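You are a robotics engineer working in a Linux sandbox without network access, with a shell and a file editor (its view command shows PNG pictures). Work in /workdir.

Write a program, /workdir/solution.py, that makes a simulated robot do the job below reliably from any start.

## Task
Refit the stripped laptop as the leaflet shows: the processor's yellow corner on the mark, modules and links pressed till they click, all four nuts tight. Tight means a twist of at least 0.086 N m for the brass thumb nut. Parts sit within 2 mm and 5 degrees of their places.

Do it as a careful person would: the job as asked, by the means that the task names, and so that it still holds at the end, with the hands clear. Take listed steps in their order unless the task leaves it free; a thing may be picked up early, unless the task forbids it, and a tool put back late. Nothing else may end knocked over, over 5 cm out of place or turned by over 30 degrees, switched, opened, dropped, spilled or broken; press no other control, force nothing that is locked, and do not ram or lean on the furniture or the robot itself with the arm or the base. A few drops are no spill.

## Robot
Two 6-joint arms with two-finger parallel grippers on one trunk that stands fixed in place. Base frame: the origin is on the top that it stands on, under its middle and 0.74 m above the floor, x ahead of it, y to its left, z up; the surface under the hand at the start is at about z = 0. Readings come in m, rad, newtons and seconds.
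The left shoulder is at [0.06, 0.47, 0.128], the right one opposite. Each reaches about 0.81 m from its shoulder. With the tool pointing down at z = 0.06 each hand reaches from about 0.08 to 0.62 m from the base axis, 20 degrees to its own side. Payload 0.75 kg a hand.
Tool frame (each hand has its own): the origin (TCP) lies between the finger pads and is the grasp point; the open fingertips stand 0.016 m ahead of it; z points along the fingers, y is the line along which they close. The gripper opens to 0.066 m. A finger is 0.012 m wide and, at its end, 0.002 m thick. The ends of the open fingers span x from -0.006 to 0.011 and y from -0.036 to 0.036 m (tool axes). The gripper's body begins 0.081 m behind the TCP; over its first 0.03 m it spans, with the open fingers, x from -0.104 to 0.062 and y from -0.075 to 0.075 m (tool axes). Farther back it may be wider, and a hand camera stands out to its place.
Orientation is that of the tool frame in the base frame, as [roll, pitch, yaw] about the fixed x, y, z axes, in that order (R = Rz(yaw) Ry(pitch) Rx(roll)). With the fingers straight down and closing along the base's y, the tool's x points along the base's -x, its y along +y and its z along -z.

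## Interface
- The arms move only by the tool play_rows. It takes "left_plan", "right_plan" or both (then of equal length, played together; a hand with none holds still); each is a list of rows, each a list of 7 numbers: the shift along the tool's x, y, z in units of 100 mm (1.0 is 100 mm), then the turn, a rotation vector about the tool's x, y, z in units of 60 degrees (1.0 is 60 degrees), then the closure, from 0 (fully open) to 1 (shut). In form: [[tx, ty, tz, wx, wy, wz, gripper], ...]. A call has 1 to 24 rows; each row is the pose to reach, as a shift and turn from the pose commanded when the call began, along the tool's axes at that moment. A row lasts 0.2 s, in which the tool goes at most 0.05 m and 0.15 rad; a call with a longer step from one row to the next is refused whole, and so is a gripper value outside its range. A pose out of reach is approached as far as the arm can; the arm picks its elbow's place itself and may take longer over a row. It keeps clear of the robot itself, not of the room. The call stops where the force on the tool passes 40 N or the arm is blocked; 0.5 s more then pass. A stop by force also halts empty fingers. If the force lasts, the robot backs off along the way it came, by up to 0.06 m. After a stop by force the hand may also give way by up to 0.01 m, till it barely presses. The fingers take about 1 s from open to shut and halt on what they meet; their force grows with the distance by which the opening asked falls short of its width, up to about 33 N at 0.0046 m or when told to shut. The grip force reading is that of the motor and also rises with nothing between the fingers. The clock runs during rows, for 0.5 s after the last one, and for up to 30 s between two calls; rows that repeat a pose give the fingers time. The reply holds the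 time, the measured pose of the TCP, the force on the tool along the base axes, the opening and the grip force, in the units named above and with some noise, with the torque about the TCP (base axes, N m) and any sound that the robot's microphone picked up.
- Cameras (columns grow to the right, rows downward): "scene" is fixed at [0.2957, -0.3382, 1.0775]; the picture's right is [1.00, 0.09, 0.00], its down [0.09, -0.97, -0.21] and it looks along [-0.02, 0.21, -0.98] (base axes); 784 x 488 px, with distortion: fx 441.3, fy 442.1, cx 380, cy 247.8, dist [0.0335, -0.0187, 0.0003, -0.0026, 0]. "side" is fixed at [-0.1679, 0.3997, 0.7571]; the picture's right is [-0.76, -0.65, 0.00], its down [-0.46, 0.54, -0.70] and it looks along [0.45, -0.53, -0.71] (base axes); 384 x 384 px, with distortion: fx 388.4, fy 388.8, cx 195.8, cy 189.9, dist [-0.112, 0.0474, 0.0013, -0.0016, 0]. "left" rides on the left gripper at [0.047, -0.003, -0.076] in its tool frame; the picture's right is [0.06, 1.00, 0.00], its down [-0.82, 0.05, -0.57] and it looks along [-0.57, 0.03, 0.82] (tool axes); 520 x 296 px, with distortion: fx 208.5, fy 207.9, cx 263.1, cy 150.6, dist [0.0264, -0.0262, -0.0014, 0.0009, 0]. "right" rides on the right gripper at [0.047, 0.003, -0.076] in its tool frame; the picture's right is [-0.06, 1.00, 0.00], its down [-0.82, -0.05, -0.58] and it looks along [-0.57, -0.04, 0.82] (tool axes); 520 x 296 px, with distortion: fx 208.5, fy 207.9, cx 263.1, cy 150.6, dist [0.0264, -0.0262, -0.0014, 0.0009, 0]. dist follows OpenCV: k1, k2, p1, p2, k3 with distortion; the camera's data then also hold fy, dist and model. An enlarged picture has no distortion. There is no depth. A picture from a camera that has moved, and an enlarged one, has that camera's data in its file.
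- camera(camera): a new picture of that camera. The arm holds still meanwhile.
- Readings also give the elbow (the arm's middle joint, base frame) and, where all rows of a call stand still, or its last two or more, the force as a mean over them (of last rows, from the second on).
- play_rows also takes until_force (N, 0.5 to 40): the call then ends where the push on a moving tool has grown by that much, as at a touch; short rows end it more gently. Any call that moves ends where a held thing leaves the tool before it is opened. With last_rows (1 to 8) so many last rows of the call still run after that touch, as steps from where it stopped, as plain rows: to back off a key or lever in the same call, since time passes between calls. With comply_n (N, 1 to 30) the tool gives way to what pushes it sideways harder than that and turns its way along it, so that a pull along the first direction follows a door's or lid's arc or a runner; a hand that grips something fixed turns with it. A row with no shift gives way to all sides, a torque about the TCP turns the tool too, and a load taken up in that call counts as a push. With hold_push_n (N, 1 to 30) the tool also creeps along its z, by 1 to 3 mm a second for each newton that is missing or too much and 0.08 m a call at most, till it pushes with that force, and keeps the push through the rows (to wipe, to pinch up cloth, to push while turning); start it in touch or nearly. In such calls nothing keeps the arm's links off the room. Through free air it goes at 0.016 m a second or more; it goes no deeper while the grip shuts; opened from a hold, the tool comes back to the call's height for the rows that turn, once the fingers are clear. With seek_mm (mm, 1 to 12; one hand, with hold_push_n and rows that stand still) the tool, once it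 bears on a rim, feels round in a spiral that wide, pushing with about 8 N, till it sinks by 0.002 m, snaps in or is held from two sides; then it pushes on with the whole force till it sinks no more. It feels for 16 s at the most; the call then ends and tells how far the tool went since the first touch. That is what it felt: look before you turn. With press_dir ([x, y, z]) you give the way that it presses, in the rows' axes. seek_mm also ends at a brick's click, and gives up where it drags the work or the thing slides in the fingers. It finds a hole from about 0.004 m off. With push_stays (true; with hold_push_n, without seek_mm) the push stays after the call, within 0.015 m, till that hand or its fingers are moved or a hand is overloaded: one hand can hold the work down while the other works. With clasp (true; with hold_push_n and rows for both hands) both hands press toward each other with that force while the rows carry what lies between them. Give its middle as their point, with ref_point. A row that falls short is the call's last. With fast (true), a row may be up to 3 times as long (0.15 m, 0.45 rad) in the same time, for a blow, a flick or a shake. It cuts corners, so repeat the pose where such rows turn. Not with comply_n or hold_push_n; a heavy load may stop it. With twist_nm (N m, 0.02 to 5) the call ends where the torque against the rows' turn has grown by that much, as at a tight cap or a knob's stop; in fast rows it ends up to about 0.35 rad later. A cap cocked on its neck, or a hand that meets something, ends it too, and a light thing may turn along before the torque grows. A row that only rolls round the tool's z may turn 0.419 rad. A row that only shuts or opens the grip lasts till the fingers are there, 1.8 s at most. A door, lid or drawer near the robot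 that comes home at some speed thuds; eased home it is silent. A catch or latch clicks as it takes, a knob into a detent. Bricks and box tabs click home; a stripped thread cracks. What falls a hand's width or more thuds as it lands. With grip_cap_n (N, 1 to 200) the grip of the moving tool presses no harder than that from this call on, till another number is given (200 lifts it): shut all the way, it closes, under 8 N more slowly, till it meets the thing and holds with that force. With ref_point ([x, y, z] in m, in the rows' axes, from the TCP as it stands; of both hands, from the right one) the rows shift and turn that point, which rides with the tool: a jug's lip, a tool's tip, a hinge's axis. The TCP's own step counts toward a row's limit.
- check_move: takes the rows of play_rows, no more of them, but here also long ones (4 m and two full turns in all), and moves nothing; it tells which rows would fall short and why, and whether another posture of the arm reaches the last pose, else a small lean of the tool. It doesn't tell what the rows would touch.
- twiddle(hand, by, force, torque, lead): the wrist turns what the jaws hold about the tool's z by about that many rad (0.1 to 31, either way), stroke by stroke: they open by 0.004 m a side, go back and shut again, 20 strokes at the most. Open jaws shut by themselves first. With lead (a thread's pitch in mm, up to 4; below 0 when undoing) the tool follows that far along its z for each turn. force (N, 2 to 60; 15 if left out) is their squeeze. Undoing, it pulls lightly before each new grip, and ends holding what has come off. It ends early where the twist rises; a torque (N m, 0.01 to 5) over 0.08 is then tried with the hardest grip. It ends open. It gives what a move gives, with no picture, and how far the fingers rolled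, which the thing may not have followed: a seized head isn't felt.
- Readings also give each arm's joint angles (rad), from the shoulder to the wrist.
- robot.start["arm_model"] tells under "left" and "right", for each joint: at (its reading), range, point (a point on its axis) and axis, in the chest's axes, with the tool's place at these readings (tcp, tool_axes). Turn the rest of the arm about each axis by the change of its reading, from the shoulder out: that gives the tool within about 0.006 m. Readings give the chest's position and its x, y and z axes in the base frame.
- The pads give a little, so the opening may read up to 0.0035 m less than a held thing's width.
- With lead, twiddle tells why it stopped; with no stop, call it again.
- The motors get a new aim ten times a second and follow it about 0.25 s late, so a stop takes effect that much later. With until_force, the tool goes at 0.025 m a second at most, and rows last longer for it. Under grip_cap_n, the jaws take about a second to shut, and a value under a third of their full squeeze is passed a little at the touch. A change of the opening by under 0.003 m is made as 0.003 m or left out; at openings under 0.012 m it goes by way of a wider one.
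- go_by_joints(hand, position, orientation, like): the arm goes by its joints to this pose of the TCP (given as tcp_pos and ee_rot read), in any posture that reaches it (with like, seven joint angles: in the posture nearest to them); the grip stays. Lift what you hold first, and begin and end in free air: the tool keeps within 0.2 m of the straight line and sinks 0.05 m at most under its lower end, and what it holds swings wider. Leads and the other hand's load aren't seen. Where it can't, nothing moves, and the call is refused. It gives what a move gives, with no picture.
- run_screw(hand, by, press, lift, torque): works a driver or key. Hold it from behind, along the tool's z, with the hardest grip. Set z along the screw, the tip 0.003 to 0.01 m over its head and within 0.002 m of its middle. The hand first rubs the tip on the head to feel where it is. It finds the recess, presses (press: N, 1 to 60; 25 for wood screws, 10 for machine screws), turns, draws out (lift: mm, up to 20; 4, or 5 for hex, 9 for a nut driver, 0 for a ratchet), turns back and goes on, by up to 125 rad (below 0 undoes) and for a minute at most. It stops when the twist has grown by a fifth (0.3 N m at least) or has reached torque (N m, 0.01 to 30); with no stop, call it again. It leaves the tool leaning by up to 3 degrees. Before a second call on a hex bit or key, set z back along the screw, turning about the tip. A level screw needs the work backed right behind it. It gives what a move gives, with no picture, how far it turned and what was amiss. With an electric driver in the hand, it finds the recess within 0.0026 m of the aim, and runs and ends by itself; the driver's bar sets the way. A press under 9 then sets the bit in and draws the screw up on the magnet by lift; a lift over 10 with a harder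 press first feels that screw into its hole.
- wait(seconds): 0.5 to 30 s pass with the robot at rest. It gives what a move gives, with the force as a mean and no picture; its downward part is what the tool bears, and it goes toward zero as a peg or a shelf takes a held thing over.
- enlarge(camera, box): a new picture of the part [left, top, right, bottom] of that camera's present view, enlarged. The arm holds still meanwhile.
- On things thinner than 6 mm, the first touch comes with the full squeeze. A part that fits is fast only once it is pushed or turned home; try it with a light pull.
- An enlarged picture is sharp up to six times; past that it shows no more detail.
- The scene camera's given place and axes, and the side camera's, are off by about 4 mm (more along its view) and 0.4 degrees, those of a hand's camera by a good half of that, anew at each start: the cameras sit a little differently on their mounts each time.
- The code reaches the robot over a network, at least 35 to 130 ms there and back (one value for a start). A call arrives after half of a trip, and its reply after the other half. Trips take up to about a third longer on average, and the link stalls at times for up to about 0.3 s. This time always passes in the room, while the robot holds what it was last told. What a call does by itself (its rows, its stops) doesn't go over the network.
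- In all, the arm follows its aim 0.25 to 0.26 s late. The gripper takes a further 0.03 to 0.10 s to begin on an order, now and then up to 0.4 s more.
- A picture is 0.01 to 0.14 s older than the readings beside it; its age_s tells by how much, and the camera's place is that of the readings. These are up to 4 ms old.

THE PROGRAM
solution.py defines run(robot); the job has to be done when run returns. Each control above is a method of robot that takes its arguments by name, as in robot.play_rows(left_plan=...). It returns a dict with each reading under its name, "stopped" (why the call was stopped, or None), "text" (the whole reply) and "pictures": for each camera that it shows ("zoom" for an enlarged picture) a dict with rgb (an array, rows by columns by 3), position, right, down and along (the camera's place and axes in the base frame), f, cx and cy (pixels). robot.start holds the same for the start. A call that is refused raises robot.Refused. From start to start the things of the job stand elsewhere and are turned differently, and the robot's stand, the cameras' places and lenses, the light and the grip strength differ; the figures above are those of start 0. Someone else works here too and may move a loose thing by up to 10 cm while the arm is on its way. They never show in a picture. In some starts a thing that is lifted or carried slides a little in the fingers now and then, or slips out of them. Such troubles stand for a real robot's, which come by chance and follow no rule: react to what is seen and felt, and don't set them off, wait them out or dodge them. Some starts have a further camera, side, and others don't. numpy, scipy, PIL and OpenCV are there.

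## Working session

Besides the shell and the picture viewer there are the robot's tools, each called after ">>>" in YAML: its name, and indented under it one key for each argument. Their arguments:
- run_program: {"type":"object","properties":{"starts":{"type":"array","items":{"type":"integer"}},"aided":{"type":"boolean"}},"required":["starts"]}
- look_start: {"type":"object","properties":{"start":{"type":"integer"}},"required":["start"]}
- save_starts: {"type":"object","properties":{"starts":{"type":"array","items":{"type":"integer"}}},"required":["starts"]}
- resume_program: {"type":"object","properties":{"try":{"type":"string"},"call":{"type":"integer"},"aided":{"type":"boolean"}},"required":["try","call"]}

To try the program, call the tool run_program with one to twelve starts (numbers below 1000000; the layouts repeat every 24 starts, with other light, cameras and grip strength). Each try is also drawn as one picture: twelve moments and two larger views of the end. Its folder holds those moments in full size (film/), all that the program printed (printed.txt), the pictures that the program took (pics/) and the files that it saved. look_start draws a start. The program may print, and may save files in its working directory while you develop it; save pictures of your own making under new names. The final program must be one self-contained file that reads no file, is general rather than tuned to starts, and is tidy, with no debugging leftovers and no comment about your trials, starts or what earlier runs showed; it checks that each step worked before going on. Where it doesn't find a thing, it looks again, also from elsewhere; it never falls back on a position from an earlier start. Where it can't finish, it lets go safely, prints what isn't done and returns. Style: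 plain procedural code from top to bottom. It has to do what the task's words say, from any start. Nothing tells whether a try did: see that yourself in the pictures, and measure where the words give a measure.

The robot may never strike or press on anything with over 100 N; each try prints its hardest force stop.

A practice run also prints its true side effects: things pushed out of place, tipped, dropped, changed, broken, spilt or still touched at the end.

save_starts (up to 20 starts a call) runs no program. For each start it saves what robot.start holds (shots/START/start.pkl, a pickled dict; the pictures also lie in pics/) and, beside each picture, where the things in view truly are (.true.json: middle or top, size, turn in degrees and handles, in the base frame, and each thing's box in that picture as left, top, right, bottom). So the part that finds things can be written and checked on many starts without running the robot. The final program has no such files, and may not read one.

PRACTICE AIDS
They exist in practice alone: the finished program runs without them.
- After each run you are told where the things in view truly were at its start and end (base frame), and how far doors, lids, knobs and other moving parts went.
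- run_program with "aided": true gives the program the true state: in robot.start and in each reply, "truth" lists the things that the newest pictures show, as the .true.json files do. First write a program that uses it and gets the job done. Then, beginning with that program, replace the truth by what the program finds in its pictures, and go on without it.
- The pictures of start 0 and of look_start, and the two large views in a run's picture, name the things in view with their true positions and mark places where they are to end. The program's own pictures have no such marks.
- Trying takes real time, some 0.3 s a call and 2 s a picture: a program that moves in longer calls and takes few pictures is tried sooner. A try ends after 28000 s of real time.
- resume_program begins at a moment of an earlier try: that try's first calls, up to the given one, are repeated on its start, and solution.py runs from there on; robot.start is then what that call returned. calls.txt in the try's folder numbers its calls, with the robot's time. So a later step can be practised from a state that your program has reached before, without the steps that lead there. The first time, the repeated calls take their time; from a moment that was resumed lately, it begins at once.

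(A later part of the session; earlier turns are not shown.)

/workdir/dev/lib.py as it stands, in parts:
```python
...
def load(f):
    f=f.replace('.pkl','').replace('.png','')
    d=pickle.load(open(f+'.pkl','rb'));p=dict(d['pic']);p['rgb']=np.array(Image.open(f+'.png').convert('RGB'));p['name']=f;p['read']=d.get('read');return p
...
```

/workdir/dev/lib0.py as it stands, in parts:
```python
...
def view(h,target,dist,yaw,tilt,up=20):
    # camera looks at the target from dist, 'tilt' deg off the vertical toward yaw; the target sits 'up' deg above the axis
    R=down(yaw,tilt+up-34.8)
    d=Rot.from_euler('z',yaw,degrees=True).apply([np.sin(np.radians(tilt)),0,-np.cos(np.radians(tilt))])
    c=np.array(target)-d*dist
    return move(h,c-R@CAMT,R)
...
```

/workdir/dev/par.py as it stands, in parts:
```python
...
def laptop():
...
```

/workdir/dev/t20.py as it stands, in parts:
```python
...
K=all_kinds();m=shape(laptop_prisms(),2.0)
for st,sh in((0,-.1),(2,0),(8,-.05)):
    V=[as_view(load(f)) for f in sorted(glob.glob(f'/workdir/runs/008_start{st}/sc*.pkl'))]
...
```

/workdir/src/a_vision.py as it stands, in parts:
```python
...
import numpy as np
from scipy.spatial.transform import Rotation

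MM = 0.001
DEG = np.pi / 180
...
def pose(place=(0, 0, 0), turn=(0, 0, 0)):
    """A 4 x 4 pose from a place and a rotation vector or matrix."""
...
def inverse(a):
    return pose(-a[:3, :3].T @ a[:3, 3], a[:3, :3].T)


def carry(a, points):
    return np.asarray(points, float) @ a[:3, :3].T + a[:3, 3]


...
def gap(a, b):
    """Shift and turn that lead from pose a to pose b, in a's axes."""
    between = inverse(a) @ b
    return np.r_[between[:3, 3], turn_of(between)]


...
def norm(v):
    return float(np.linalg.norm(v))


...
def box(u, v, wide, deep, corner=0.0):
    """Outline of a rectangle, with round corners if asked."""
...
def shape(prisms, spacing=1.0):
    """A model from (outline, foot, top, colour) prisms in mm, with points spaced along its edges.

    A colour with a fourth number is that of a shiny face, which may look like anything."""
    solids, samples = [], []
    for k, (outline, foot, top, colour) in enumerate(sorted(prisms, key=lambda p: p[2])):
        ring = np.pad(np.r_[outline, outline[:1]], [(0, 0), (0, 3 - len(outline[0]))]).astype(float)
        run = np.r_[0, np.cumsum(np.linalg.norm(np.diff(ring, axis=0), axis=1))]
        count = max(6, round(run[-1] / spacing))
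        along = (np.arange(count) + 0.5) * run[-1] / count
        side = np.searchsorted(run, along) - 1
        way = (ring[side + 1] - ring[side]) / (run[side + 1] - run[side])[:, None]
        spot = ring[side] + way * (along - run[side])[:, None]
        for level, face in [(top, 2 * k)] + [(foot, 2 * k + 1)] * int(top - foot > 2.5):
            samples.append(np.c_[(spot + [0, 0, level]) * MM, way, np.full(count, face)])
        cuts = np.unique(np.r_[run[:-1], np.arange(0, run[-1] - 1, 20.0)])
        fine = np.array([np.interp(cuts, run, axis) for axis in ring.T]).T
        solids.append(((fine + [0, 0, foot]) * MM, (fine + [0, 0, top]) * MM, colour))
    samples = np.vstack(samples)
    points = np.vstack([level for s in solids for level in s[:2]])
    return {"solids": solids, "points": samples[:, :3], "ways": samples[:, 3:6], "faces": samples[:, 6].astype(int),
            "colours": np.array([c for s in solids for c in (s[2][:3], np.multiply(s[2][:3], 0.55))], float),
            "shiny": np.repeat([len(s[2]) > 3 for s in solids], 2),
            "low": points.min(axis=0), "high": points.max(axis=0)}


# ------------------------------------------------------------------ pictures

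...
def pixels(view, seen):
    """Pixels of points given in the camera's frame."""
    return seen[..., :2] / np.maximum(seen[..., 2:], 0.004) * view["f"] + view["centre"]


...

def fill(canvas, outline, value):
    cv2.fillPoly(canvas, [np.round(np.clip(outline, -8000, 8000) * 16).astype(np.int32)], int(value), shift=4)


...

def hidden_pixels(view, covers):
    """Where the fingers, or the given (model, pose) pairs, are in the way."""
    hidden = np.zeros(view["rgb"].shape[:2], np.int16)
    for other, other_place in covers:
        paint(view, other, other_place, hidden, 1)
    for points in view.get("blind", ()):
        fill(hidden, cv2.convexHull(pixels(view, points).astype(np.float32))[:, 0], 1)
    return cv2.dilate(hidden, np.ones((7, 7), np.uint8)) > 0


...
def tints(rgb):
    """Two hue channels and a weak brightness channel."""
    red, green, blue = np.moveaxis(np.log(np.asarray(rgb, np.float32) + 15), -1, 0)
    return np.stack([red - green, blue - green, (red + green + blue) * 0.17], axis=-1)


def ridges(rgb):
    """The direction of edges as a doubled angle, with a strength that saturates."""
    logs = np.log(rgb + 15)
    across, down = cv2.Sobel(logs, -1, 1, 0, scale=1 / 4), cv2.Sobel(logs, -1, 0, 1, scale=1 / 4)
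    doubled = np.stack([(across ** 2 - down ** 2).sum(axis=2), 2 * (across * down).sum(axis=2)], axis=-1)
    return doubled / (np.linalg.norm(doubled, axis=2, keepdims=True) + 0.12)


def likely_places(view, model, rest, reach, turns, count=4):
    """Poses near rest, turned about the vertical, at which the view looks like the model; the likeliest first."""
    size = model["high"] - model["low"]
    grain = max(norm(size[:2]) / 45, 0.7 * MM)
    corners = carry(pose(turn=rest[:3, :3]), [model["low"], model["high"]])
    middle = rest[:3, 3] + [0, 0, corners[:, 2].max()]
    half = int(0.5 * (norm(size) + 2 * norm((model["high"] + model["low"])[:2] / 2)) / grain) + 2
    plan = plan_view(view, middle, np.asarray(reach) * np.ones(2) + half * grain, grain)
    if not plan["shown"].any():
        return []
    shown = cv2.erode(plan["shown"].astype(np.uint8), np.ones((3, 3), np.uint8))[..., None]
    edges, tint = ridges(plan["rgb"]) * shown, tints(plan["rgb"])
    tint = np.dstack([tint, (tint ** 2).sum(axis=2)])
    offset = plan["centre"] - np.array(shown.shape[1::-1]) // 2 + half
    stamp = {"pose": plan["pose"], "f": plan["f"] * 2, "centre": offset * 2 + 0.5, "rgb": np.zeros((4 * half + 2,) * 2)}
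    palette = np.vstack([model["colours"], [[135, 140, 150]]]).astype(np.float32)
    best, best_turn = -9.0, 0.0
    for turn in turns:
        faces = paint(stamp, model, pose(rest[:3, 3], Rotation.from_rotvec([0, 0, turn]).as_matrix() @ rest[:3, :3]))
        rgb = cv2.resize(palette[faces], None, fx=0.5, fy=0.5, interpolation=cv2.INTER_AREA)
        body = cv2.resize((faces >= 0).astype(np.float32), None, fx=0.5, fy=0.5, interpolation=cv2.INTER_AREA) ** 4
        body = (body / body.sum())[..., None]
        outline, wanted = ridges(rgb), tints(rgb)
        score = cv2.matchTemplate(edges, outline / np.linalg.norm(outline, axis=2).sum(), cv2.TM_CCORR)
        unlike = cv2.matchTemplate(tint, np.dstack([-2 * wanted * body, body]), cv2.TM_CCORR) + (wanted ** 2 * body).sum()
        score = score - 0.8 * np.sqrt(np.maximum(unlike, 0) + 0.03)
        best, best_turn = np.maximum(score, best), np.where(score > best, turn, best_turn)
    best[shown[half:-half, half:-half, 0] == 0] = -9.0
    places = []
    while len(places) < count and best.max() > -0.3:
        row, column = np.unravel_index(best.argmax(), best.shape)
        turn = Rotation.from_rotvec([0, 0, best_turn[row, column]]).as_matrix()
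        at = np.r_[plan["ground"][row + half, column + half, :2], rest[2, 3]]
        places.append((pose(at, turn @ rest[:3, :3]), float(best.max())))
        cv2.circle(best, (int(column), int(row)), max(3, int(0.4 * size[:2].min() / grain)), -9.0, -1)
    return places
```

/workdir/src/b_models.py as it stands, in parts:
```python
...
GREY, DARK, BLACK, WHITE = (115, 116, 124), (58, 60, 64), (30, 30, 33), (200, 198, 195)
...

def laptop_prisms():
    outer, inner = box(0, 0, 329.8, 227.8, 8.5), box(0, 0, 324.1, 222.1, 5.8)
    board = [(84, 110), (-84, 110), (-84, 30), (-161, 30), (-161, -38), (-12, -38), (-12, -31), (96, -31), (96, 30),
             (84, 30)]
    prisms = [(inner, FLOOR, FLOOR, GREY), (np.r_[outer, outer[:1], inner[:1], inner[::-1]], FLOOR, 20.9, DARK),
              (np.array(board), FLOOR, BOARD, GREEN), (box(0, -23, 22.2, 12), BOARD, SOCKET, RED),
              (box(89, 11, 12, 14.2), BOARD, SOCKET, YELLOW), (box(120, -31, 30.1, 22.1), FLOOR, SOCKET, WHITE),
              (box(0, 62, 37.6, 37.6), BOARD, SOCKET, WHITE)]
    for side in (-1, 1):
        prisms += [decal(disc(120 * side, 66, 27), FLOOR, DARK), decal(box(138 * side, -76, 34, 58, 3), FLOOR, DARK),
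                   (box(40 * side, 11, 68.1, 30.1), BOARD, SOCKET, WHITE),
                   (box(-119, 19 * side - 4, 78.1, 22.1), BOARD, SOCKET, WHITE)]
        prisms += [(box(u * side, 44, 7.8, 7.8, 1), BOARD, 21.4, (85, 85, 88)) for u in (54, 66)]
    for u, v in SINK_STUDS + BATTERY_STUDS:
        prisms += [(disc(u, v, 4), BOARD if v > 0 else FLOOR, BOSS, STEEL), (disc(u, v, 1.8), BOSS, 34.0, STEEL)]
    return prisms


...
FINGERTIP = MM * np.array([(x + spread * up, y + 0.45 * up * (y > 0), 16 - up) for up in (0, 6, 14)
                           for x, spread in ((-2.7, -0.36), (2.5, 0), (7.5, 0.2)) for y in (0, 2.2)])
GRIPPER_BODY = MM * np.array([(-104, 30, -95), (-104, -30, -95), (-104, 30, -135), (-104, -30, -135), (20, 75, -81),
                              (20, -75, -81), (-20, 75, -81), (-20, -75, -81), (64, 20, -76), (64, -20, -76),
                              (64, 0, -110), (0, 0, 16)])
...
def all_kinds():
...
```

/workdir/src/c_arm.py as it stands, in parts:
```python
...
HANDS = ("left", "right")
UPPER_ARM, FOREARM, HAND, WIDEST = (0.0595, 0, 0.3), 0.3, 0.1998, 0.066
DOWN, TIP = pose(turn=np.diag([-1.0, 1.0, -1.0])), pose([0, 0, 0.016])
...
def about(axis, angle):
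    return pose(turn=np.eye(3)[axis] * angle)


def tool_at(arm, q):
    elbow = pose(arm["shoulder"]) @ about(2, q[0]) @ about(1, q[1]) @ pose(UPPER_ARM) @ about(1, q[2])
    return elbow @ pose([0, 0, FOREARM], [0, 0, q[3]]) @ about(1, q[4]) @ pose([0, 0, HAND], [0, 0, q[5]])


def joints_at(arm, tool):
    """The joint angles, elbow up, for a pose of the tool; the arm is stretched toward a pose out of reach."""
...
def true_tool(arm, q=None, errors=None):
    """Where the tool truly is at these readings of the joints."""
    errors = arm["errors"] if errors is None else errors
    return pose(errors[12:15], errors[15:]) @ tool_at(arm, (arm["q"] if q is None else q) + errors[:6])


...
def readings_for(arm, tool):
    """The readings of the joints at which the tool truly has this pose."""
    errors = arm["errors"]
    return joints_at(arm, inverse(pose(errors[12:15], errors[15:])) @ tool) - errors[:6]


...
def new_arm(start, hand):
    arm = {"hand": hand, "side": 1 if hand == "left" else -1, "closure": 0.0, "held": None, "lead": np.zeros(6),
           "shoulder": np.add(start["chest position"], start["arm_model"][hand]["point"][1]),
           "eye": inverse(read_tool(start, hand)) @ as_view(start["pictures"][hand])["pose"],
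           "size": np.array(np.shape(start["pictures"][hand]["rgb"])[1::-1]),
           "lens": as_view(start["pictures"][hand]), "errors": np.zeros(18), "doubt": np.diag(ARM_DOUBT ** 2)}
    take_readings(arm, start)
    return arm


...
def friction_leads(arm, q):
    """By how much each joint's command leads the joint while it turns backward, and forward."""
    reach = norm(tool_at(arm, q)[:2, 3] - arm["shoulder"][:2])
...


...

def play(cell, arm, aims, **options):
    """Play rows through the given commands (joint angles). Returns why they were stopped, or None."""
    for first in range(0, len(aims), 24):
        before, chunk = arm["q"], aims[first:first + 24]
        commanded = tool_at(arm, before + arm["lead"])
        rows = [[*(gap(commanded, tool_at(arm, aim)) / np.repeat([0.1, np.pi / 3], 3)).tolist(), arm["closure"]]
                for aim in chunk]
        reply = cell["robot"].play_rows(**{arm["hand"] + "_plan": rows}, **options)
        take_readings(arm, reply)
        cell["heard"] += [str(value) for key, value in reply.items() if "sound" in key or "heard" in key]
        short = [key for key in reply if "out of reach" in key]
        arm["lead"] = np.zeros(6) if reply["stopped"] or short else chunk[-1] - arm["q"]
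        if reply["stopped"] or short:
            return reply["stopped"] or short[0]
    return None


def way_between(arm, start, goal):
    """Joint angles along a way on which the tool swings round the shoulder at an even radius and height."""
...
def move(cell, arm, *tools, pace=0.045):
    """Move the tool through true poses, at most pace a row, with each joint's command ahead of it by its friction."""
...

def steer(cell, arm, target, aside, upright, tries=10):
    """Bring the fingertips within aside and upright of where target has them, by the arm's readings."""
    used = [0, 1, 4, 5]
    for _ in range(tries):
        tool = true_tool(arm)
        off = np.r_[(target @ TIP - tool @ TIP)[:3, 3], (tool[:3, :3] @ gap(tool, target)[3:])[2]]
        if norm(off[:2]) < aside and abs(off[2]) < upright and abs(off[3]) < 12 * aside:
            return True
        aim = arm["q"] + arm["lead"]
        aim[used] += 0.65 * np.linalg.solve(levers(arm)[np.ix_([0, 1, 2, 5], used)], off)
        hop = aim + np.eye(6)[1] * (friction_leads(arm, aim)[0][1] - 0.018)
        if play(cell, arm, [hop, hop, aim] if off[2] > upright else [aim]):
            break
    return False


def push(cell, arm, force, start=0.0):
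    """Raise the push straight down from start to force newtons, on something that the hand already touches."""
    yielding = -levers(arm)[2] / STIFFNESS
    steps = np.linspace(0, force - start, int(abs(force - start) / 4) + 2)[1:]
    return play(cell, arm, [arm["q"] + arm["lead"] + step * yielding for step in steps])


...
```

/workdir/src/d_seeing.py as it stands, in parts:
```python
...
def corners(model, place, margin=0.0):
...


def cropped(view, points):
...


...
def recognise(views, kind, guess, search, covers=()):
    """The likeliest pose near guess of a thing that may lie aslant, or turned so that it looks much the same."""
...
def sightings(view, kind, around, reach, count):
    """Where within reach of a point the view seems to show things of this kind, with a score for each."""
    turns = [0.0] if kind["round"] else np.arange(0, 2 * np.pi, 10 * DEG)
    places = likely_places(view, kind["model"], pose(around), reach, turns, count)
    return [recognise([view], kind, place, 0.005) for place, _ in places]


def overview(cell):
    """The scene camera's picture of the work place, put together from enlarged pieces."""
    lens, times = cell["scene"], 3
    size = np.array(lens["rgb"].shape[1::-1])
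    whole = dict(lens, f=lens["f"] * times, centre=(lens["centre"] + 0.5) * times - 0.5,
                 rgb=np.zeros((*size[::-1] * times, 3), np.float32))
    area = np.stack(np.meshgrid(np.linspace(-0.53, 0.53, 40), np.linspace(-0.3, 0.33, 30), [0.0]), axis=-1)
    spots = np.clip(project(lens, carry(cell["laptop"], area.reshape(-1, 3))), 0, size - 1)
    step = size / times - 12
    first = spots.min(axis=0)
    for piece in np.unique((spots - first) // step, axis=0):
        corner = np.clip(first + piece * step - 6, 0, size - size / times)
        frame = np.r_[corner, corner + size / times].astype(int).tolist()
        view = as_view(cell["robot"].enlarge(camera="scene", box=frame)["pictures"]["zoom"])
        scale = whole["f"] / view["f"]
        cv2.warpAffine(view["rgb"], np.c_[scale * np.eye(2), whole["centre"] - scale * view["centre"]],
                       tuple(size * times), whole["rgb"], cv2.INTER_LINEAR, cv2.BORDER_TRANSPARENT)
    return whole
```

```bash
kill -INT 3099; sleep 2; cat /tmp/bash_jobs.1000/e1e2c71aa4fd/stdout; tail -8 /tmp/bash_jobs.1000/e1e2c71aa4fd/stderr; python -c "
import cv2;print(cv2.__version__,cv2.getNumThreads())"
```

```text
0 blue speaker 14.1s 0.82[speaker 2mm y1 t11/10] 0.50[speaker 9mm y0 t6/0] 0.16(0.23,-0.01)
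0 red speaker 14.0s 0.75[speaker 1mm y0 t1/0] 0.55[speaker 10mm y1 t11/10] 0.08(0.23,0.01)
0 fan 12.6s 0.74[wer fan 2mm y0 t0/0] 0.69[wer fan 3mm y0 t0/0] 0.13(0.22,-0.28) 0.11(0.29,-0.37)
0 port board 11.7s 0.80[t board 3mm y0 t1/0]
0 processor 27.1s 0.86[ocessor 4mm y0 t5/0] 0.24(0.21,-0.28) 0.17(0.37,-0.14)
0 heat sink 2.6s 0.66[at sink 1mm y0 t0/0] -0.02(0.52,-0.14) -0.08(0.49,-0.26)
0 radio card 52.8s 0.81[io card 7mm y1 t2/0] 0.40(0.28,-0.05) 0.34(0.27,-0.26)
0 drive 15.0s 0.72[e drive 4mm y-0 t4/0] 0.71[e drive 1mm y-0 t5/0] 0.67[e drive 9mm y179 t16/0] 0.65[e drive 8mm y178 t20/0]
0 memory module 16.4s 0.90[ module 1mm y-0 t2/0] 0.79[ module 1mm y-0 t1/0] 0.56[ module 19mm y179 t13/0] 0.25(0.32,-0.10)
0 battery 3.9s 0.72[battery 1mm y0 t5/4] 0.17(0.60,-0.23) 0.11(0.55,0.02)
0 red link 64.7s 0.76[ed link 3mm y-0 t6/0]
0 yellow link 66.2s 0.73[ow link 6mm y-179 t8/0] 0.70[ow link 3mm y1 t9/0] 0.33[e drive 18mm y-178 t18/0]
0 nut 3.1s 0.75(0.10,-0.20) 0.43(0.59,0.03) 0.28[ow link 9mm y84 t5/0] 0.28[ow link 8mm y84 t7/0] 0.20[ow link 3mm y81 t1/0] 0.20(0.32,-0.23)
2 blue speaker 15.9s 0.52[speaker 9mm y-0 t1/0] 0.49[speaker 1mm y0 t9/8] 0.15(0.23,-0.18)
2 red speaker 17.6s 0.83[speaker 0mm y-0 t1/0] 0.38[speaker 10mm y0 t9/8] 0.10(0.22,-0.18)
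2 fan 16.1s 0.80[wer fan 2mm y0 t0/0] 0.64[wer fan 1mm y-0 t0/0] 0.14(0.22,0.10) 0.10(0.37,0.09)
2 port board 13.9s 0.67[t board 2mm y-0 t1/0]
2 processor 33.4s 0.84[ocessor 2mm y0 t0/0] 0.15(0.37,-0.04) 0.08(0.32,0.02)
2 heat sink 3.7s 0.61[at sink 0mm y0 t0/0] -0.05(0.52,-0.04) -0.05(0.49,-0.17)
2 radio card 56.1s 0.80[io card 1mm y-1 t4/0] 0.41(0.32,0.05) 0.35(0.27,-0.16)
2 drive 13.8s 0.73[e drive 4mm y-1 t2/0] 0.70[e drive 3mm y-1 t1/0] 0.52[e drive 10mm y174 t13/0] 0.49[e drive 7mm y180 t1/0]
2 memory module 14.6s 0.85[ module 4mm y0 t2/0] 0.77[ module 3mm y0 t1/0] 0.44[ module 11mm y173 t16/0] 0.35[ module 15mm y-179 t4/0]
2 battery 4.5s 0.85[battery 1mm y-0 t1/0] 0.39(0.46,0.29) 0.35(0.46,0.23)
2 red link 65.8s 0.68[ed link 9mm y0 t0/0]
Traceback (most recent call last):
  File "/workdir/dev/t20.py", line 15, in <module>
    t=time.time();S=sightings(whole,k,[.32,-.041+sh,.008],(.32,.53),len(k['seats'])+2);out=[]
                    ~~~~~~~~~^^^^^^^^^^^^^^^^^^^^^^^^^^^^^^^^^^^^^^^^^^^^^^^^^^^^^^^^^
  File "<string>", line 772, in sightings
  File "<string>", line 322, in likely_places
KeyboardInterrupt
4.12.0 2
```

```bash
cd /workdir && python - <<'EOF'
s=open('src/a_vision.py').read()
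s=s.replace('def likely_places(view, model, rest, reach, turns, count=4):','def likely_places(view, model, rest, reach, turns, count, fineness):').replace('grain = max(norm(size[:2]) / 45, 0.7 * MM)','grain = max(norm(size[:2]) / fineness, size[:2].min() * 1.2 / fineness, 0.7 * MM)'.replace(', size[:2].min() * 1.2 / fineness',''))
s=s.replace("max(3, int(0.4 * size[:2].min() / grain))","max(2, int(0.7 * size[:2].min() / grain))")
open('src/a_vision.py','w').write(s)
s=open('src/d_seeing.py').read()
i=s.index('    turns = [0.0] if kind["round"]');j=s.index('def overview')
s=s[:i]+'''    model, places = kind["model"], []
    turns = np.arange(0, 1 if kind["round"] else 360, 10) * DEG
    span = norm(model["high"] - model["low"])
    for rough, _ in likely_places(view, model, pose(around), reach, turns[::2], 2 * count + 4, 14 + 90 * span):
        nearby = cropped(view, corners(model, rough, 0.7 * span))
        places += likely_places(nearby, model, pose(rough[:3, 3]), 0.15 * span, turns, 1, 45)
    return [recognise([view], kind, place, 0.005) for place, _ in sorted(places, key=by_score)[::-1][:count]]


'''+s[j:]
open('src/d_seeing.py','w').write(s)
EOF
cd dev; sed -i "s/len(k\['seats'\])+2/len(k['seats'])+1/" t20.py; timeout 400 python -u t20.py
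```

```text
0 blue speaker 10.2s 0.81[speaker 2mm y1 t11/10] 0.50[speaker 9mm y0 t6/0]
0 red speaker 9.9s 0.75[speaker 1mm y0 t1/0] 0.55[speaker 11mm y1 t11/10]
0 fan 12.4s 0.74[wer fan 2mm y0 t0/0] 0.69[wer fan 3mm y0 t0/0] 0.11(0.29,-0.37)
0 port board 2.9s 0.80[t board 3mm y0 t1/0]
0 processor 8.2s 0.86[ocessor 4mm y0 t5/0] 0.17(0.37,-0.14)
0 heat sink 8.8s 0.66[at sink 1mm y0 t0/0] -0.07(0.49,-0.27)
0 radio card 10.9s 0.81[io card 7mm y1 t2/0] 0.33(0.27,-0.26)
0 drive 8.7s 0.71[e drive 1mm y-0 t5/0] 0.71[e drive 1mm y-0 t5/0] 0.71[e drive 4mm y-0 t4/0]
0 memory module 8.0s 0.90[ module 1mm y-0 t2/0] 0.79[ module 1mm y-0 t1/0] 0.26(0.32,-0.10)
0 battery 7.7s 0.72[battery 1mm y0 t5/4] 0.11(0.55,0.02)
0 red link 8.4s 0.76[ed link 3mm y-0 t6/0]
0 yellow link 10.1s 0.73[ow link 6mm y-179 t8/0] 0.72[ow link 3mm y-179 t8/0]
0 nut 1.6s 0.75(0.10,-0.20) 0.51(0.09,-0.26) 0.29[ow link 9mm y85 t4/0] 0.29[ow link 8mm y84 t7/0] 0.20(0.32,-0.23)
2 blue speaker 9.2s 0.52[speaker 9mm y-0 t1/0] 0.50[speaker 1mm y0 t9/8]
2 red speaker 8.7s 0.83[speaker 0mm y-0 t1/0] 0.10(0.22,-0.18)
2 fan 10.4s 0.80[wer fan 2mm y0 t0/0] 0.64[wer fan 1mm y-0 t0/0] 0.13(0.37,0.07)
2 port board 3.0s 0.67[t board 2mm y-0 t1/0]
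2 processor 7.6s 0.84[ocessor 2mm y0 t0/0] 0.15(0.37,-0.04)
2 heat sink 8.2s 0.61[at sink 0mm y0 t0/0] 0.61[at sink 0mm y-0 t0/0]
2 radio card 11.6s 0.80[io card 1mm y-1 t4/0] 0.41(0.28,0.05)
2 drive 8.7s 0.73[e drive 4mm y-1 t2/0] 0.73[e drive 4mm y-1 t2/0] 0.70[e drive 3mm y-1 t1/0]
2 memory module 9.2s 0.85[ module 3mm y0 t2/0] 0.77[ module 3mm y0 t1/0] 0.23(0.32,-0.00)
2 battery 7.3s 0.86[battery 1mm y-0 t1/0] 0.85[battery 1mm y-0 t1/0]
2 red link 8.6s 0.68[ed link 9mm y0 t0/0]
2 yellow link 7.4s 0.70[ow link 5mm y0 t2/0]
2 nut 1.7s 0.69(0.20,-0.32) 0.23[ow link 4mm y-61 t5/0] 0.21(0.48,-0.25) 0.16[ow link 7mm y-67 t9/0] 0.07(0.32,-0.13)
8 blue speaker 8.7s 0.51[speaker 2mm y0 t2/0] 0.41[speaker 9mm y2 t1/0]
8 red speaker 8.9s 0.59[speaker 1mm y2 t1/0] 0.38[speaker 8mm y1 t1/0]
8 fan 10.2s 0.69[wer fan 3mm y-0 t0/0] 0.57[wer fan 1mm y-12 t8/7] 0.11(0.22,0.05)
8 port board 3.3s 0.69[t board 11mm y-0 t0/0]
8 processor 8.0s 0.68[ocessor 12mm y1 t0/0] 0.30(0.33,-0.04)
8 heat sink 8.0s 0.64[at sink 2mm y-0 t0/0] 0.64[at sink 1mm y0 t0/0]
8 radio card 11.1s 0.64[io card 5mm y-1 t1/0] 0.30(0.29,-0.01)
8 drive 9.8s 0.74[e drive 11mm y0 t0/0] 0.73[e drive 14mm y-0 t0/0] 0.72[e drive 11mm y-0 t0/0]
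8 memory module 10.0s 0.82[ module 3mm y-0 t0/0] 0.80[ module 6mm y1 t1/0] 0.79[ module 1mm y0 t1/0]
8 battery 8.2s 0.70[battery 2mm y0 t0/0] 0.70[battery 2mm y0 t0/0]
8 red link 8.7s 0.36[ed link 15mm y146 t14/0] 0.34[ed link 7mm y-34 t14/0]
8 yellow link 12.8s 0.80[ow link 1mm y-180 t0/0] 0.79[ow link 7mm y-179 t1/0]
8 nut 1.5s 0.67(0.12,-0.01) 0.66(0.13,-0.17) 0.46[ow link 6mm y-81 t13/0] 0.24[ow link 13mm y-81 t13/0] 0.20(0.48,-0.31)
```

```bash
cd /workdir && python - <<'EOF'
s=open('src/a_vision.py').read()
i=s.index('def fill(');j=s.index('def hidden_pixels')
s=s[:i]+'''def fill(canvas, outlines, value):
    cv2.fillPoly(canvas, (outlines * 16 + 0.5).astype(np.int32), value, shift=4)


def paint(view, model, place, canvas=None, value=None):
    """Which face of the model each pixel shows (-1: none); with value, its silhouette in that value."""
    if canvas is None:
        canvas = np.full(view["rgb"].shape[:2], -1, np.int16)
    seen = carry(inverse(view["pose"]) @ place, model["walls"])
    walls = np.clip(pixels(view, seen), -8000, 8000)
    along, drop = walls[:, 1] - walls[:, 0], walls[:, 3] - walls[:, 0]
    facing = along[:, 0] * drop[:, 1] > along[:, 1] * drop[:, 0]
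    shown = (seen[:, 0, 2] > 0.004) & (walls.max(axis=1) > -200).all(axis=1)
    for k, (first, last) in enumerate(model["runs"]):
        if shown[first:last].any():
            if facing[first:last].any():
                fill(canvas, walls[first:last][facing[first:last]], 2 * k + 1 if value is None else value)
            fill(canvas, walls[None, first:last, 0], 2 * k if value is None else value)
    return canvas


'''+s[j:]
s=s.replace('fill(hidden, cv2.convexHull(pixels(view, points).astype(np.float32))[:, 0], 1)','fill(hidden, cv2.convexHull(pixels(view, points).astype(np.float32))[None, :, 0], 1)')
a=s[s.index('        solids.append(((fine'):s.index('# ------------------------------------------------------------------ pictures')]
b='''        onward = np.roll(fine, -1, axis=0)
        walls.append(np.stack([fine + [0, 0, top], onward + [0, 0, top], onward + [0, 0, foot], fine + [0, 0, foot]], 1))
        colours += [colour, [0.55 * c for c in colour]]
    samples, ends, walls = np.vstack(samples), np.cumsum([len(wall) for wall in walls]), np.vstack(walls) * MM
    return {"walls": walls, "runs": list(zip(np.r_[0, ends[:-1]], ends)), "low": walls.min(axis=(0, 1)),
            "high": walls.max(axis=(0, 1)), "points": samples[:, :3], "ways": samples[:, 3:6],
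            "faces": samples[:, 6].astype(int), "colours": np.array([c[:3] for c in colours], float),
            "shiny": np.array([len(c) > 3 for c in colours])}


'''
s=s.replace(a,b).replace('solids, samples = [], []','walls, samples, colours = [], [], []')
open('src/a_vision.py','w').write(s)
EOF
cd dev; sed 's/for st,sh in((0,-.1),(2,0),(8,-.05))/for st,sh in((8,-.05),)/' t20.py > /tmp/t.py; cp /tmp/t.py t20p.py; timeout 400 python -m cProfile -s tottime t20p.py | head -36 | cut -c1-170
```

```text
8 blue speaker 8.8s 0.51[speaker 2mm y0 t2/0] 0.41[speaker 9mm y2 t1/0]
8 red speaker 8.6s 0.59[speaker 1mm y2 t1/0] 0.38[speaker 8mm y1 t1/0]
8 fan 9.7s 0.69[wer fan 3mm y-0 t0/0] 0.57[wer fan 1mm y-12 t8/7] 0.11(0.22,0.05)
8 port board 3.1s 0.69[t board 11mm y-0 t0/0]
8 processor 8.0s 0.68[ocessor 12mm y1 t0/0] 0.29(0.33,-0.05)
8 heat sink 6.1s 0.64[at sink 1mm y0 t0/0] 0.63[at sink 2mm y-0 t0/0]
8 radio card 11.1s 0.64[io card 5mm y-1 t1/0] 0.30(0.29,-0.01)
8 drive 8.1s 0.74[e drive 11mm y0 t0/0] 0.73[e drive 14mm y-0 t0/0] 0.72[e drive 11mm y-0 t0/0]
8 memory module 8.1s 0.82[ module 3mm y-0 t0/0] 0.80[ module 6mm y1 t1/0] 0.79[ module 1mm y0 t1/0]
8 battery 7.0s 0.70[battery 2mm y0 t0/0] 0.70[battery 2mm y0 t0/0]
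8 red link 7.5s 0.36[ed link 15mm y146 t14/0] 0.35[ed link 9mm y146 t14/0]
8 yellow link 11.6s 0.80[ow link 1mm y-180 t0/0] 0.79[ow link 7mm y-179 t1/0]
8 nut 1.8s 0.67(0.12,-0.01) 0.66(0.13,-0.17) 0.47[ow link 6mm y-80 t12/0] 0.24[ow link 13mm y-81 t13/0] 0.21(0.48,-0.31)
         2825817 function calls (2810263 primitive calls) in 102.939 seconds

   Ordered by: internal time

   ncalls  tottime  percall  cumtime  percall filename:lineno(function)
     6942   84.009    0.012   84.009    0.012 {matchTemplate}
      117    2.388    0.020   92.338    0.789 <string>:292(likely_places)
   120815    2.281    0.000    2.281    0.000 {method 'reduce' of 'numpy.ufunc' objects}
      713    1.158    0.002    4.269    0.006 <string>:181(edge_matches)
    43216    0.634    0.000    0.634    0.000 {fillPoly}
     4062    0.623    0.000    1.880    0.000 <string>:212(edge_terms)
     2148    0.542    0.000    0.542    0.000 {remap}
     9795    0.503    0.000    0.508    0.000 <string>:24(carry)
     4305    0.482    0.000    2.662    0.001 <string>:131(paint)
    10135    0.475    0.000    0.475    0.000 <string>:113(pixels)
    69593    0.444    0.000    0.444    0.000 {built-in method numpy.asarray}
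     7181    0.425    0.000    0.425    0.000 {resize}
       18    0.403    0.022    0.403    0.022 {warpAffine}
    13937    0.385    0.000    0.492    0.000 _index_tricks_impl.py:344(__getitem__)
      122    0.352    0.003    8.098    0.066 <string>:226(fit)
     3588    0.347    0.000    1.574    0.000 <string>:284(ridges)
     2708    0.299    0.000    0.840    0.000 <string>:196(<genexpr>)
    43216    0.298    0.000    1.009    0.000 <string>:127(fill)
```

```bash
cd /workdir && python - <<'EOF'
s=open('src/a_vision.py').read()
s=s.replace('from scipy.spatial','from scipy import fft\nfrom scipy.spatial')
a=s[s.index('    edges, tint = ridges(plan'):s.index('    offset = plan["centre"]')]
s=s.replace(a,'''    tint, padded = tints(plan["rgb"]), [fft.next_fast_len(length, True) for length in shown.shape[:2]]
    spectrum = fft.rfft2(np.dstack([ridges(plan["rgb"]) * shown, tint, (tint ** 2).sum(axis=2)]), padded, (0, 1))
''')
a=s[s.index('        score = cv2.matchTemplate'):s.index('        best, best_turn = np.maximum')]
s=s.replace(a,'''        template = np.dstack([outline / np.linalg.norm(outline, axis=2).sum(), -2 * wanted * body, body])
        product = np.add.reduceat(spectrum * fft.rfft2(template, padded, (0, 1)).conj(), [0, 2], axis=2)
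        sums = fft.irfft2(product, padded, (0, 1))[:len(shown) - 2 * half, :shown.shape[1] - 2 * half]
        score = sums[..., 0] - 0.8 * np.sqrt(np.maximum(sums[..., 1] + (wanted ** 2 * body).sum(), 0) + 0.03)
''')
open('src/a_vision.py','w').write(s)
EOF
cd dev; timeout 400 python -m cProfile -s tottime t20p.py | head -26 | cut -c1-170
```

```text
8 blue speaker 2.9s 0.51[speaker 2mm y0 t2/0] 0.41[speaker 9mm y2 t1/0]
8 red speaker 2.4s 0.59[speaker 1mm y2 t1/0] 0.38[speaker 8mm y1 t1/0]
8 fan 2.6s 0.69[wer fan 3mm y-0 t0/0] 0.57[wer fan 1mm y-12 t8/7] 0.11(0.22,0.05)
8 port board 0.4s 0.69[t board 11mm y-0 t0/0]
8 processor 1.4s 0.68[ocessor 12mm y1 t0/0] 0.29(0.33,-0.05)
8 heat sink 1.1s 0.64[at sink 1mm y0 t0/0] 0.63[at sink 2mm y-0 t0/0]
8 radio card 1.4s 0.64[io card 5mm y-1 t1/0] 0.30(0.29,-0.01)
8 drive 1.2s 0.74[e drive 11mm y0 t0/0] 0.73[e drive 14mm y-0 t0/0] 0.72[e drive 11mm y-0 t0/0]
8 memory module 1.3s 0.82[ module 3mm y-0 t0/0] 0.80[ module 6mm y1 t1/0] 0.79[ module 1mm y0 t1/0]
8 battery 1.5s 0.70[battery 2mm y0 t0/0] 0.70[battery 2mm y0 t0/0]
8 red link 1.3s 0.36[ed link 15mm y146 t14/0] 0.35[ed link 9mm y146 t14/0]
8 yellow link 1.5s 0.80[ow link 1mm y-180 t0/0] 0.79[ow link 7mm y-179 t1/0]
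8 nut 1.1s 0.67(0.12,-0.01) 0.66(0.13,-0.17) 0.47[ow link 6mm y-80 t12/0] 0.24[ow link 13mm y-81 t13/0] 0.21(0.48,-0.31)
         3187785 function calls (3170783 primitive calls) in 24.555 seconds

   Ordered by: internal time

   ncalls  tottime  percall  cumtime  percall filename:lineno(function)
   120815    2.419    0.000    2.419    0.000 {method 'reduce' of 'numpy.ufunc' objects}
      117    2.190    0.019   12.084    0.103 <string>:293(likely_places)
     3588    1.528    0.000    1.528    0.000 {built-in method scipy.fft._pocketfft.pypocketfft.r2c}
      713    1.307    0.002    4.915    0.007 <string>:182(edge_matches)
     3471    0.840    0.000    0.840    0.000 {method 'reduceat' of 'numpy.ufunc' objects}
    76652    0.782    0.000    0.782    0.000 {built-in method numpy.asarray}
     4062    0.714    0.000    2.194    0.001 <string>:213(edge_terms)
    43216    0.679    0.000    0.679    0.000 {fillPoly}
```

```bash
cd /workdir && python - <<'EOF'
s=open('src/c_arm.py').read()
i=s.index('def steer(');j=s.index('def push(')
s=s[:i]+'''def steer(cell, arm, target, steps, aside, upright):
    """Come down to target in steps, learning how far the commands must lead, till the fingertips are near enough."""
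    start, goal = arm["q"], readings_for(arm, target)
    arm["bias"], hops = arm["lead"], []
    for share in np.minimum(np.arange(1, steps + 9) / steps, 1):
        if play(cell, arm, hops + [start + share * (goal - start) + arm["bias"]]):
            return False
        off = (true_tool(arm) @ TIP - target @ TIP)[:3, 3]
        if share == 1 and norm(off[:2]) < aside and abs(off[2]) < upright:
            return True
        arm["bias"] = arm["bias"] + 0.45 * (arm["lead"] - arm["bias"])
        hop = goal + arm["bias"] + np.eye(6)[1] * (friction_leads(arm, goal)[0][1] - 0.02)
        hops = [hop, hop] if off[2] < -upright else []
    return norm(off[:2]) < 2 * aside and abs(off[2]) < 2 * upright


def lower(cell, arm, target):
    """Go on from where steer has led to target, slowly."""
    start, goal = arm["q"] + arm["lead"] - arm["bias"], readings_for(arm, target)
    count = int(norm((target - true_tool(arm))[:3, 3]) / 0.003) + 1
    return play(cell, arm, [start + (goal - start) * k / count + arm["bias"] for k in range(1, count + 1)])


'''+s[j:]
s=s.replace('''def tool_at(''','''def raised(place, height):
    return pose([0, 0, height]) @ place


def tool_at(''',1)
open('src/c_arm.py','w').write(s)
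s=open('src/b_models.py').read()
s=s.replace('''def laptop_prisms():''','''def mat_prisms():
    return [(box(0, 46, 860, 330, 8), 0, 8, WHITE)]


def laptop_prisms():''')
open('src/b_models.py','w').write(s)
EOF
cat > src/e_planning.py <<'EOF'


# ------------------------------------------------------------------ choosing how to hold things and where to go

LEANS = np.radians([0, 10, -10, 20, -20, 28, -28, 35, -35])
SAFE_HEIGHT = 0.052


def relief(cell, without=None):
    """The height in mm of all that is known to lie about, on a millimetre grid round the laptop."""
    standing = [(cell["mat"], cell["laptop"]), (cell["bench"], cell["laptop"])] + cell["rests"]
    standing += [(thing["kind"]["model"], thing["pose"]) for thing in cell["loose"] if thing is not without]
    tops = []
    for model, place in standing:
        points = carry(inverse(cell["laptop"]) @ place, model["walls"][:, 0]) / MM
        tops += [points[first:last] for first, last in model["runs"]]
    heights = np.zeros((1500, 1500), np.uint8)
    for top in sorted(tops, key=lambda top: top[:, 2].max()):
        fill(heights, top[None, :, :2] + 750, round(top[:, 2].max()))
    return cv2.dilate(heights, np.ones((3, 3), np.uint8))


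def clearance(cell, heights, points):
    """How far the points are above what lies under them."""
    points = carry(inverse(cell["laptop"]), points)
    column, row = np.clip(points[:, :2] / MM + 750.5, 0, 1499).astype(int).T
    return points[:, 2] - heights[row, column] * MM


def both_fingers(tool, opening):
    right = FINGERTIP + [0, opening / 2, 0]
    return carry(tool, np.r_[right, right * [1, -1, 1]])


def room_behind(cell, points):
    """How far the points are from the leaflet, which leans back behind the mat, and from the wall beyond it."""
    u, v, z = carry(inverse(cell["laptop"]), points).T
    leaflet = np.maximum(0.87 * (0.218 + 0.57 * z - v), np.maximum(np.abs(u) - 0.255, z - 0.28))
    return np.minimum(leaflet, 0.41 - v).min()


def strain(cell, arm, tool):
    """How awkward a pose is for the arm: 0 at ease, and infinite where it cannot or must not go."""
    q, body = readings_for(arm, tool), carry(tool, GRIPPER_BODY)
    margins = np.array([(q[2] - 0.62) / 0.45, (3.0 - q[2]) / 0.2, (1.17 - q[1]) / 0.08,
                        (76 * DEG + arm["side"] * q[0]) / (7 * DEG), (2.3 - abs(q[3])) / 0.8,
                        (q[4] - 0.35) / 0.4, (2.15 - q[4]) / 0.12, (2.9 - abs(q[5])) / 0.5,
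                        (norm(tool[:2, 3] - arm["shoulder"][:2]) - 0.115) / 0.09,
                        (np.linalg.norm(body[:, :2], axis=1).min() - 0.04) / 0.04,
                        (room_behind(cell, body) - 0.008) / 0.02])
    return np.inf if margins.min() < 0 else float((np.maximum(1 - margins, 0) ** 2).sum())


def hold_for(kind, grip, flip, lean):
    """The tool's pose in the part's frame. A leaning finger has its lowest corner near the point of the grip."""
    u, v, tip, _, along_u, _ = grip
    slant = np.clip(lean / (20 * DEG), -1, 1)
    middle = 0.0 if kind["round"] and lean == 0 else 2.4 - 4.1 * slant
    tip += (5.1 - 4.1 * abs(slant)) * abs(np.sin(lean))
    facing = pose(np.array([u, v, tip]) * MM, [0, 0, flip + along_u * np.pi / 2])
    return facing @ DOWN @ about(1, lean) @ pose(np.array([-middle, 0, -16]) * MM)


def roomiest(cell, heights, tool, width, spares):
    """The widest of the openings that lets the fingertips in as low as any, and how far they are from touching."""
    openings = [min(width + spare * MM, WIDEST) for spare in spares]
    rooms = [min(clearance(cell, heights, both_fingers(tool, (each + width) / 2)).min(),
                 clearance(cell, heights, both_fingers(tool, each)).min(), 0.002) for each in openings]
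    best = int(np.argmax(np.array(rooms) > max(rooms) - 0.3 * MM))
    return openings[best], rooms[best]


def cost_at(cell, arm, heights, place, hold, width):
    """What speaks against having the part at place in this hold, with the opening that suits there."""
    tool = place @ hold
    cost = strain(cell, arm, tool) + strain(cell, arm, raised(tool, 0.03))
    if cost == np.inf or clearance(cell, heights, carry(tool, GRIPPER_BODY[:-1])).min() < 0.008:
        return np.inf, WIDEST, 0.0
    opening, room = roomiest(cell, heights, tool, width, (16, 11, 7))
    return cost + 40 * max(0.0, width + 0.011 - opening), opening, room


def ways_to_take(cell, thing, place, heights):
    """Every hold in which a hand can take the thing from this place, the easiest first."""
    kind, ways = thing["kind"], []
    flips = np.arange(0, 360, 15 if kind["round"] else 180) * DEG
    for arm in cell["arms"]:
        for rank, grip in enumerate(kind["grips"]):
            for lean in kind.get("leans", LEANS):
                for flip in flips:
                    hold, width = hold_for(kind, grip, flip, lean), grip[5] * MM
                    cost, opening, room = cost_at(cell, arm, heights, place, hold, width)
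                    if cost < np.inf:
                        lift = np.clip(1.2 * MM - room, 0, (grip[3] - grip[2]) * MM)
                        cost += 0.3 * rank + 2 * lean ** 2 - 0.3 * lean + 150 * lift + 1000 * max(0.0, -room - lift)
                        ways.append({"arm": arm, "hold": raised(hold, lift), "width": width, "opening": opening,
                                     "lean": lean, "cost": cost + 0.15 * np.abs(readings_for(arm, place @ hold) - arm["q"]).max()})
    return sorted(ways, key=lambda way: way["cost"])


def best_goal(cell, way, goals, heights):
    """Of the (pose, cost) goals, the one that is best reached in this hold: its whole cost and its pose."""
    best = np.inf, None
    for goal, extra in goals:
        if extra < best[0]:
            cost, _, room = cost_at(cell, way["arm"], heights, goal, way["hold"], way["width"])
            cost += extra + 1500 * max(0.0, -room - 1.5 * MM)
            best = (cost, goal) if cost < best[0] else best
    return best


def best_way(cell, thing, place, goals, heights, upright=False, checked=False):
    """The easiest way to bring the thing from place to one of the goals in one hold, or None."""
    best = {"cost": np.inf}
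    ways = [way for way in ways_to_take(cell, thing, place, heights) if not upright or way["lean"] == 0]
    for way in ways[:40]:
        if way["cost"] < best["cost"]:
            cost, goal = best_goal(cell, way, goals, heights)
            if way["cost"] + cost < best["cost"] and (not checked or can_reach(cell, way["arm"], place @ way["hold"])):
                best = dict(way, cost=way["cost"] + cost, goal=goal)
    return best if best["cost"] < np.inf else None


def can_reach(cell, arm, tool):
    """Ask the robot whether the arm gets to this pose without meeting its own body."""
    way = [tool_at(arm, arm["q"])]
    for stage in (raised(tool, 0.06), tool):
        q = way_between(arm, joints_at(arm, way[-1]), readings_for(arm, stage))
        way += [tool_at(arm, q[k]) for k in np.linspace(0, len(q) - 1, 6).astype(int)[1:]]
    rows = [row_between(tool_at(arm, arm["q"] + arm["lead"]), each, arm["closure"]) for each in way[1:]]
    answer = cell["robot"].check_move(**{arm["hand"] + "_plan": rows})
    return not any(f"{len(rows)}" in str(why).split("(")[0] for key, why in answer.items() if "fall short" in key)


def spun(kind, place):
    """The poses that are as good as place: for a round thing, any turn of it."""
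    return [place @ about(2, turn) for turn in np.arange(0, 360, 20 if kind["round"] else 360) * DEG]


def landings(cell, thing, heights):
    """Places in the battery's bay, or on the battery once that is in, where the thing can be set down for a new hold."""
    kind, places = thing["kind"], []
    for u in (0, -35, 35, -65, 65):
        for turn in np.arange(0, 1 if kind["round"] else 360, 45) * DEG:
            place = cell["laptop"] @ pose([u * MM, -70 * MM, 0], [0, 0, turn])
            under = -clearance(cell, heights, carry(place, kind["model"]["points"] * [1.15, 1.15, 0]))
            if np.ptp(under) < 0.5 * MM:
                places.append(raised(place, under.max()))
    return places


def plan(cell, thing, seat):
    """How to take the thing: straight to its seat where one hold serves for both, else to a landing on the way."""
    kind, heights = thing["kind"], relief(cell, thing)
    seats = [(each, 0.0) for each in spun(kind, seat)]
    direct = best_way(cell, thing, thing["pose"], seats, heights, kind["round"], True)
    if direct and direct["cost"] < 3.5:
        return dict(direct, final=True)
    stages = []
    for place in landings(cell, thing, heights):
        onward = best_way(cell, thing, place, seats, heights, kind["round"])
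        if onward:
            stages += [(each, onward["cost"] + 2.5) for each in spun(kind, place)]
    relay = best_way(cell, thing, thing["pose"], sorted(stages, key=by_score), heights, False, True)
    if direct and (not relay or direct["cost"] < relay["cost"]):
        return dict(direct, final=True)
    return relay and dict(relay, final=False)


def outline_of(arm, tool):
    """Points of the gripper and of what it holds."""
    held = [corners(arm["held"]["kind"]["model"], tool @ inverse(arm["hold"]))] if arm["held"] else []
    return np.vstack([carry(tool, GRIPPER_BODY), both_fingers(tool, arm["opening"])] + held)


def travel(cell, arm, tool):
    """Go to a pose over everything on the table, low, and clear of the leaflet. The other arm makes room."""
    for other in cell["arms"]:
        if other is not arm and other["busy"]:
            park(cell, other)
    arm["busy"] = True
    here = true_tool(arm)
    if norm(gap(here, tool)[:3]) < 0.045 and norm((tool - here)[:2, 3]) < 0.022 and norm(gap(here, tool)[3:]) < 0.3:
        return move(cell, arm, tool, pace=0.015)
    routes = []
    for radius in (1.0, 0.44, 0.36):
        stops = [raised(end, max(0.0, SAFE_HEIGHT - outline_of(arm, end)[:, 2].min())) for end in (here, tool)]
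        for k, end in enumerate(stops[:]):
            out = np.r_[end[:2, 3] - arm["shoulder"][:2], 0]
            stops.insert(k + 1, pose(-out * max(0.0, 1 - radius / norm(out))) @ end)
        joints = [readings_for(arm, stop) for stop in stops]
        passed = [outline_of(arm, true_tool(arm, q)) for a, b in zip(joints, joints[1:]) for q in way_between(arm, a, b)[::3]]
        extra = max(0.0, SAFE_HEIGHT - np.vstack(passed)[:, 2].min())
        routes.append(([raised(stop, extra) for stop in stops], min(room_behind(cell, np.vstack(passed)), 0.015)))
        if routes[-1][1] >= 0.015:
            break
    stops = max(routes, key=by_score)[0]
    return move(cell, arm, *stops) or move(cell, arm, tool, pace=0.015)


def park(cell, arm, ahead=0.17, outward=0.06):
    """Put the arm aside, out of the scene camera's and the other arm's way."""
    place = arm["shoulder"] + [ahead, arm["side"] * outward, 0.12]
    here = true_tool(arm)
    move(cell, arm, raised(here, max(0.0, 0.1 - here[2, 3])), pose(place, [0, 0, np.arctan2(arm["side"] * outward, ahead)]) @ DOWN)
    arm["busy"] = False
EOF
python - <<'EOF'
s=open('/workdir/src/c_arm.py').read()
a=s[s.index('        rows = [[*(gap(commanded'):s.index('        reply = cell["robot"].play_rows')]
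s=s.replace(a,'        rows = [row_between(commanded, tool_at(arm, aim), arm["closure"]) for aim in chunk]\n')
s=s.replace('def play(','''def row_between(start, goal, closure):
    return [*(gap(start, goal) / np.repeat([0.1, np.pi / 3], 3)).tolist(), closure]


def play(''')
s=s.replace('"held": None, "lead"','"held": None, "busy": True,\n           "lead"').replace('''           "size": np.array(np.shape(start["pictures"][hand]["rgb"])[1::-1]),\n''','')
open('/workdir/src/c_arm.py','w').write(s)
EOF
cat > dev/t21.py <<'EOF'
# offline planning over all layouts with the true places
from lib import *
import time
K=all_kinds();NAME={'blue marked speaker':'blue speaker','red marked speaker':'red speaker','blower fan':'fan','purple port board':'port board','copper heat sink':'heat sink','solid state drive':'drive','flat battery':'battery','brass thumb nut':'nut'}
can_reach=lambda *a:True
ORDER=[('blue speaker',0),('red speaker',0),('fan',0),('fan',1),('port board',0),('processor',0),('heat sink',0),('nut',0),('nut',1),('radio card',0),('drive',0),('drive',1),('memory module',0),('memory module',1),('battery',0),('nut',2),('nut',3),('red link',0),('yellow link',0)]
def mkcell(st):
    start=pickle.load(open(f'/workdir/shots/{st}/start.pkl','rb'));truth={}
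    for f in glob.glob(f'/workdir/shots/{st}/pics/*.true.json'):
        for t in json.load(open(f))['things']: truth[tuple(t['centre'])]=t
    sh={0:-.1,10:-.1,16:-.1,6:-.05,7:-.05,8:-.05,23:-.05,21:.05}.get(st,0)
    cell=dict(laptop=pose([.305,-.041+sh,0],[0,0,-np.pi/2]),mat=shape(mat_prisms(),50),bench=shape(laptop_prisms(),2),rests=[],loose=[],arms=[new_arm(start,h) for h in HANDS])
    for t in truth.values():
        n=NAME.get(t['name'],t['name']);m=K[n]['model'];T=pose(t['centre'],[0,0,t['yaw']*DEG])@pose(-(m['low']+m['high'])/2)
        if t['tilt']>45: continue
        T[2,3]=max(T[2,3],t['foot_top_z'][1]-m['high'][2]) 
        cell['loose'].append(dict(kind=K[n],name=n,pose=T))
    return cell
if __name__=='__main__':
  for st in map(int,sys.argv[1:]):
    cell=mkcell(st);t0=time.time();out=[];P=laptop_prisms()
    for n,k in ORDER:
        u,v,z=K[n]['seats'][k];seat=cell['laptop']@pose(np.array([u,v,z])*MM)
        c=[t for t in cell['loose'] if t['name']==n]
        if c:
            th=min(c,key=lambda t:norm(t['pose'][:3,3]-seat[:3,3]));s=n.split()[0][:4]+n.split()[-1][0]+':'
            for leg in range(3):
                w=plan(cell,th,seat)
                if not w: s+='NONE';break
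                s+=f"{w['arm']['hand'][0].upper()}{np.degrees(w['lean']):.0f}({w['cost']:.1f})";th['pose']=w['goal']
                if w['final']: break
            out.append(s);cell['loose']=[t for t in cell['loose'] if t is not th]
        if n=='nut': z=28.7
        P=P+[(o+[u,v],a+z,b+z,c) for o,a,b,c in K[n]['prisms']];cell['bench']=shape(P,2)
    print(st,f'{time.time()-t0:.0f}s',*out,flush=True)
EOF
cd dev; (timeout 550 python t21.py 0 2 4 7 9 & timeout 550 python t21.py 14 21 16 12 3; wait)
```

```text
Traceback (most recent call last):
  File "/workdir/dev/t21.py", line 28, in <module>
    w=plan(cell,th,seat)
  File "<string>", line 966, in plan
  File "<string>", line 929, in best_way
  File "<string>", line 941, in can_reach
KeyError: 'robot'
Traceback (most recent call last):
  File "/workdir/dev/t21.py", line 28, in <module>
    w=plan(cell,th,seat)
  File "<string>", line 966, in plan
  File "<string>", line 929, in best_way
  File "<string>", line 941, in can_reach
KeyError: 'robot'
```

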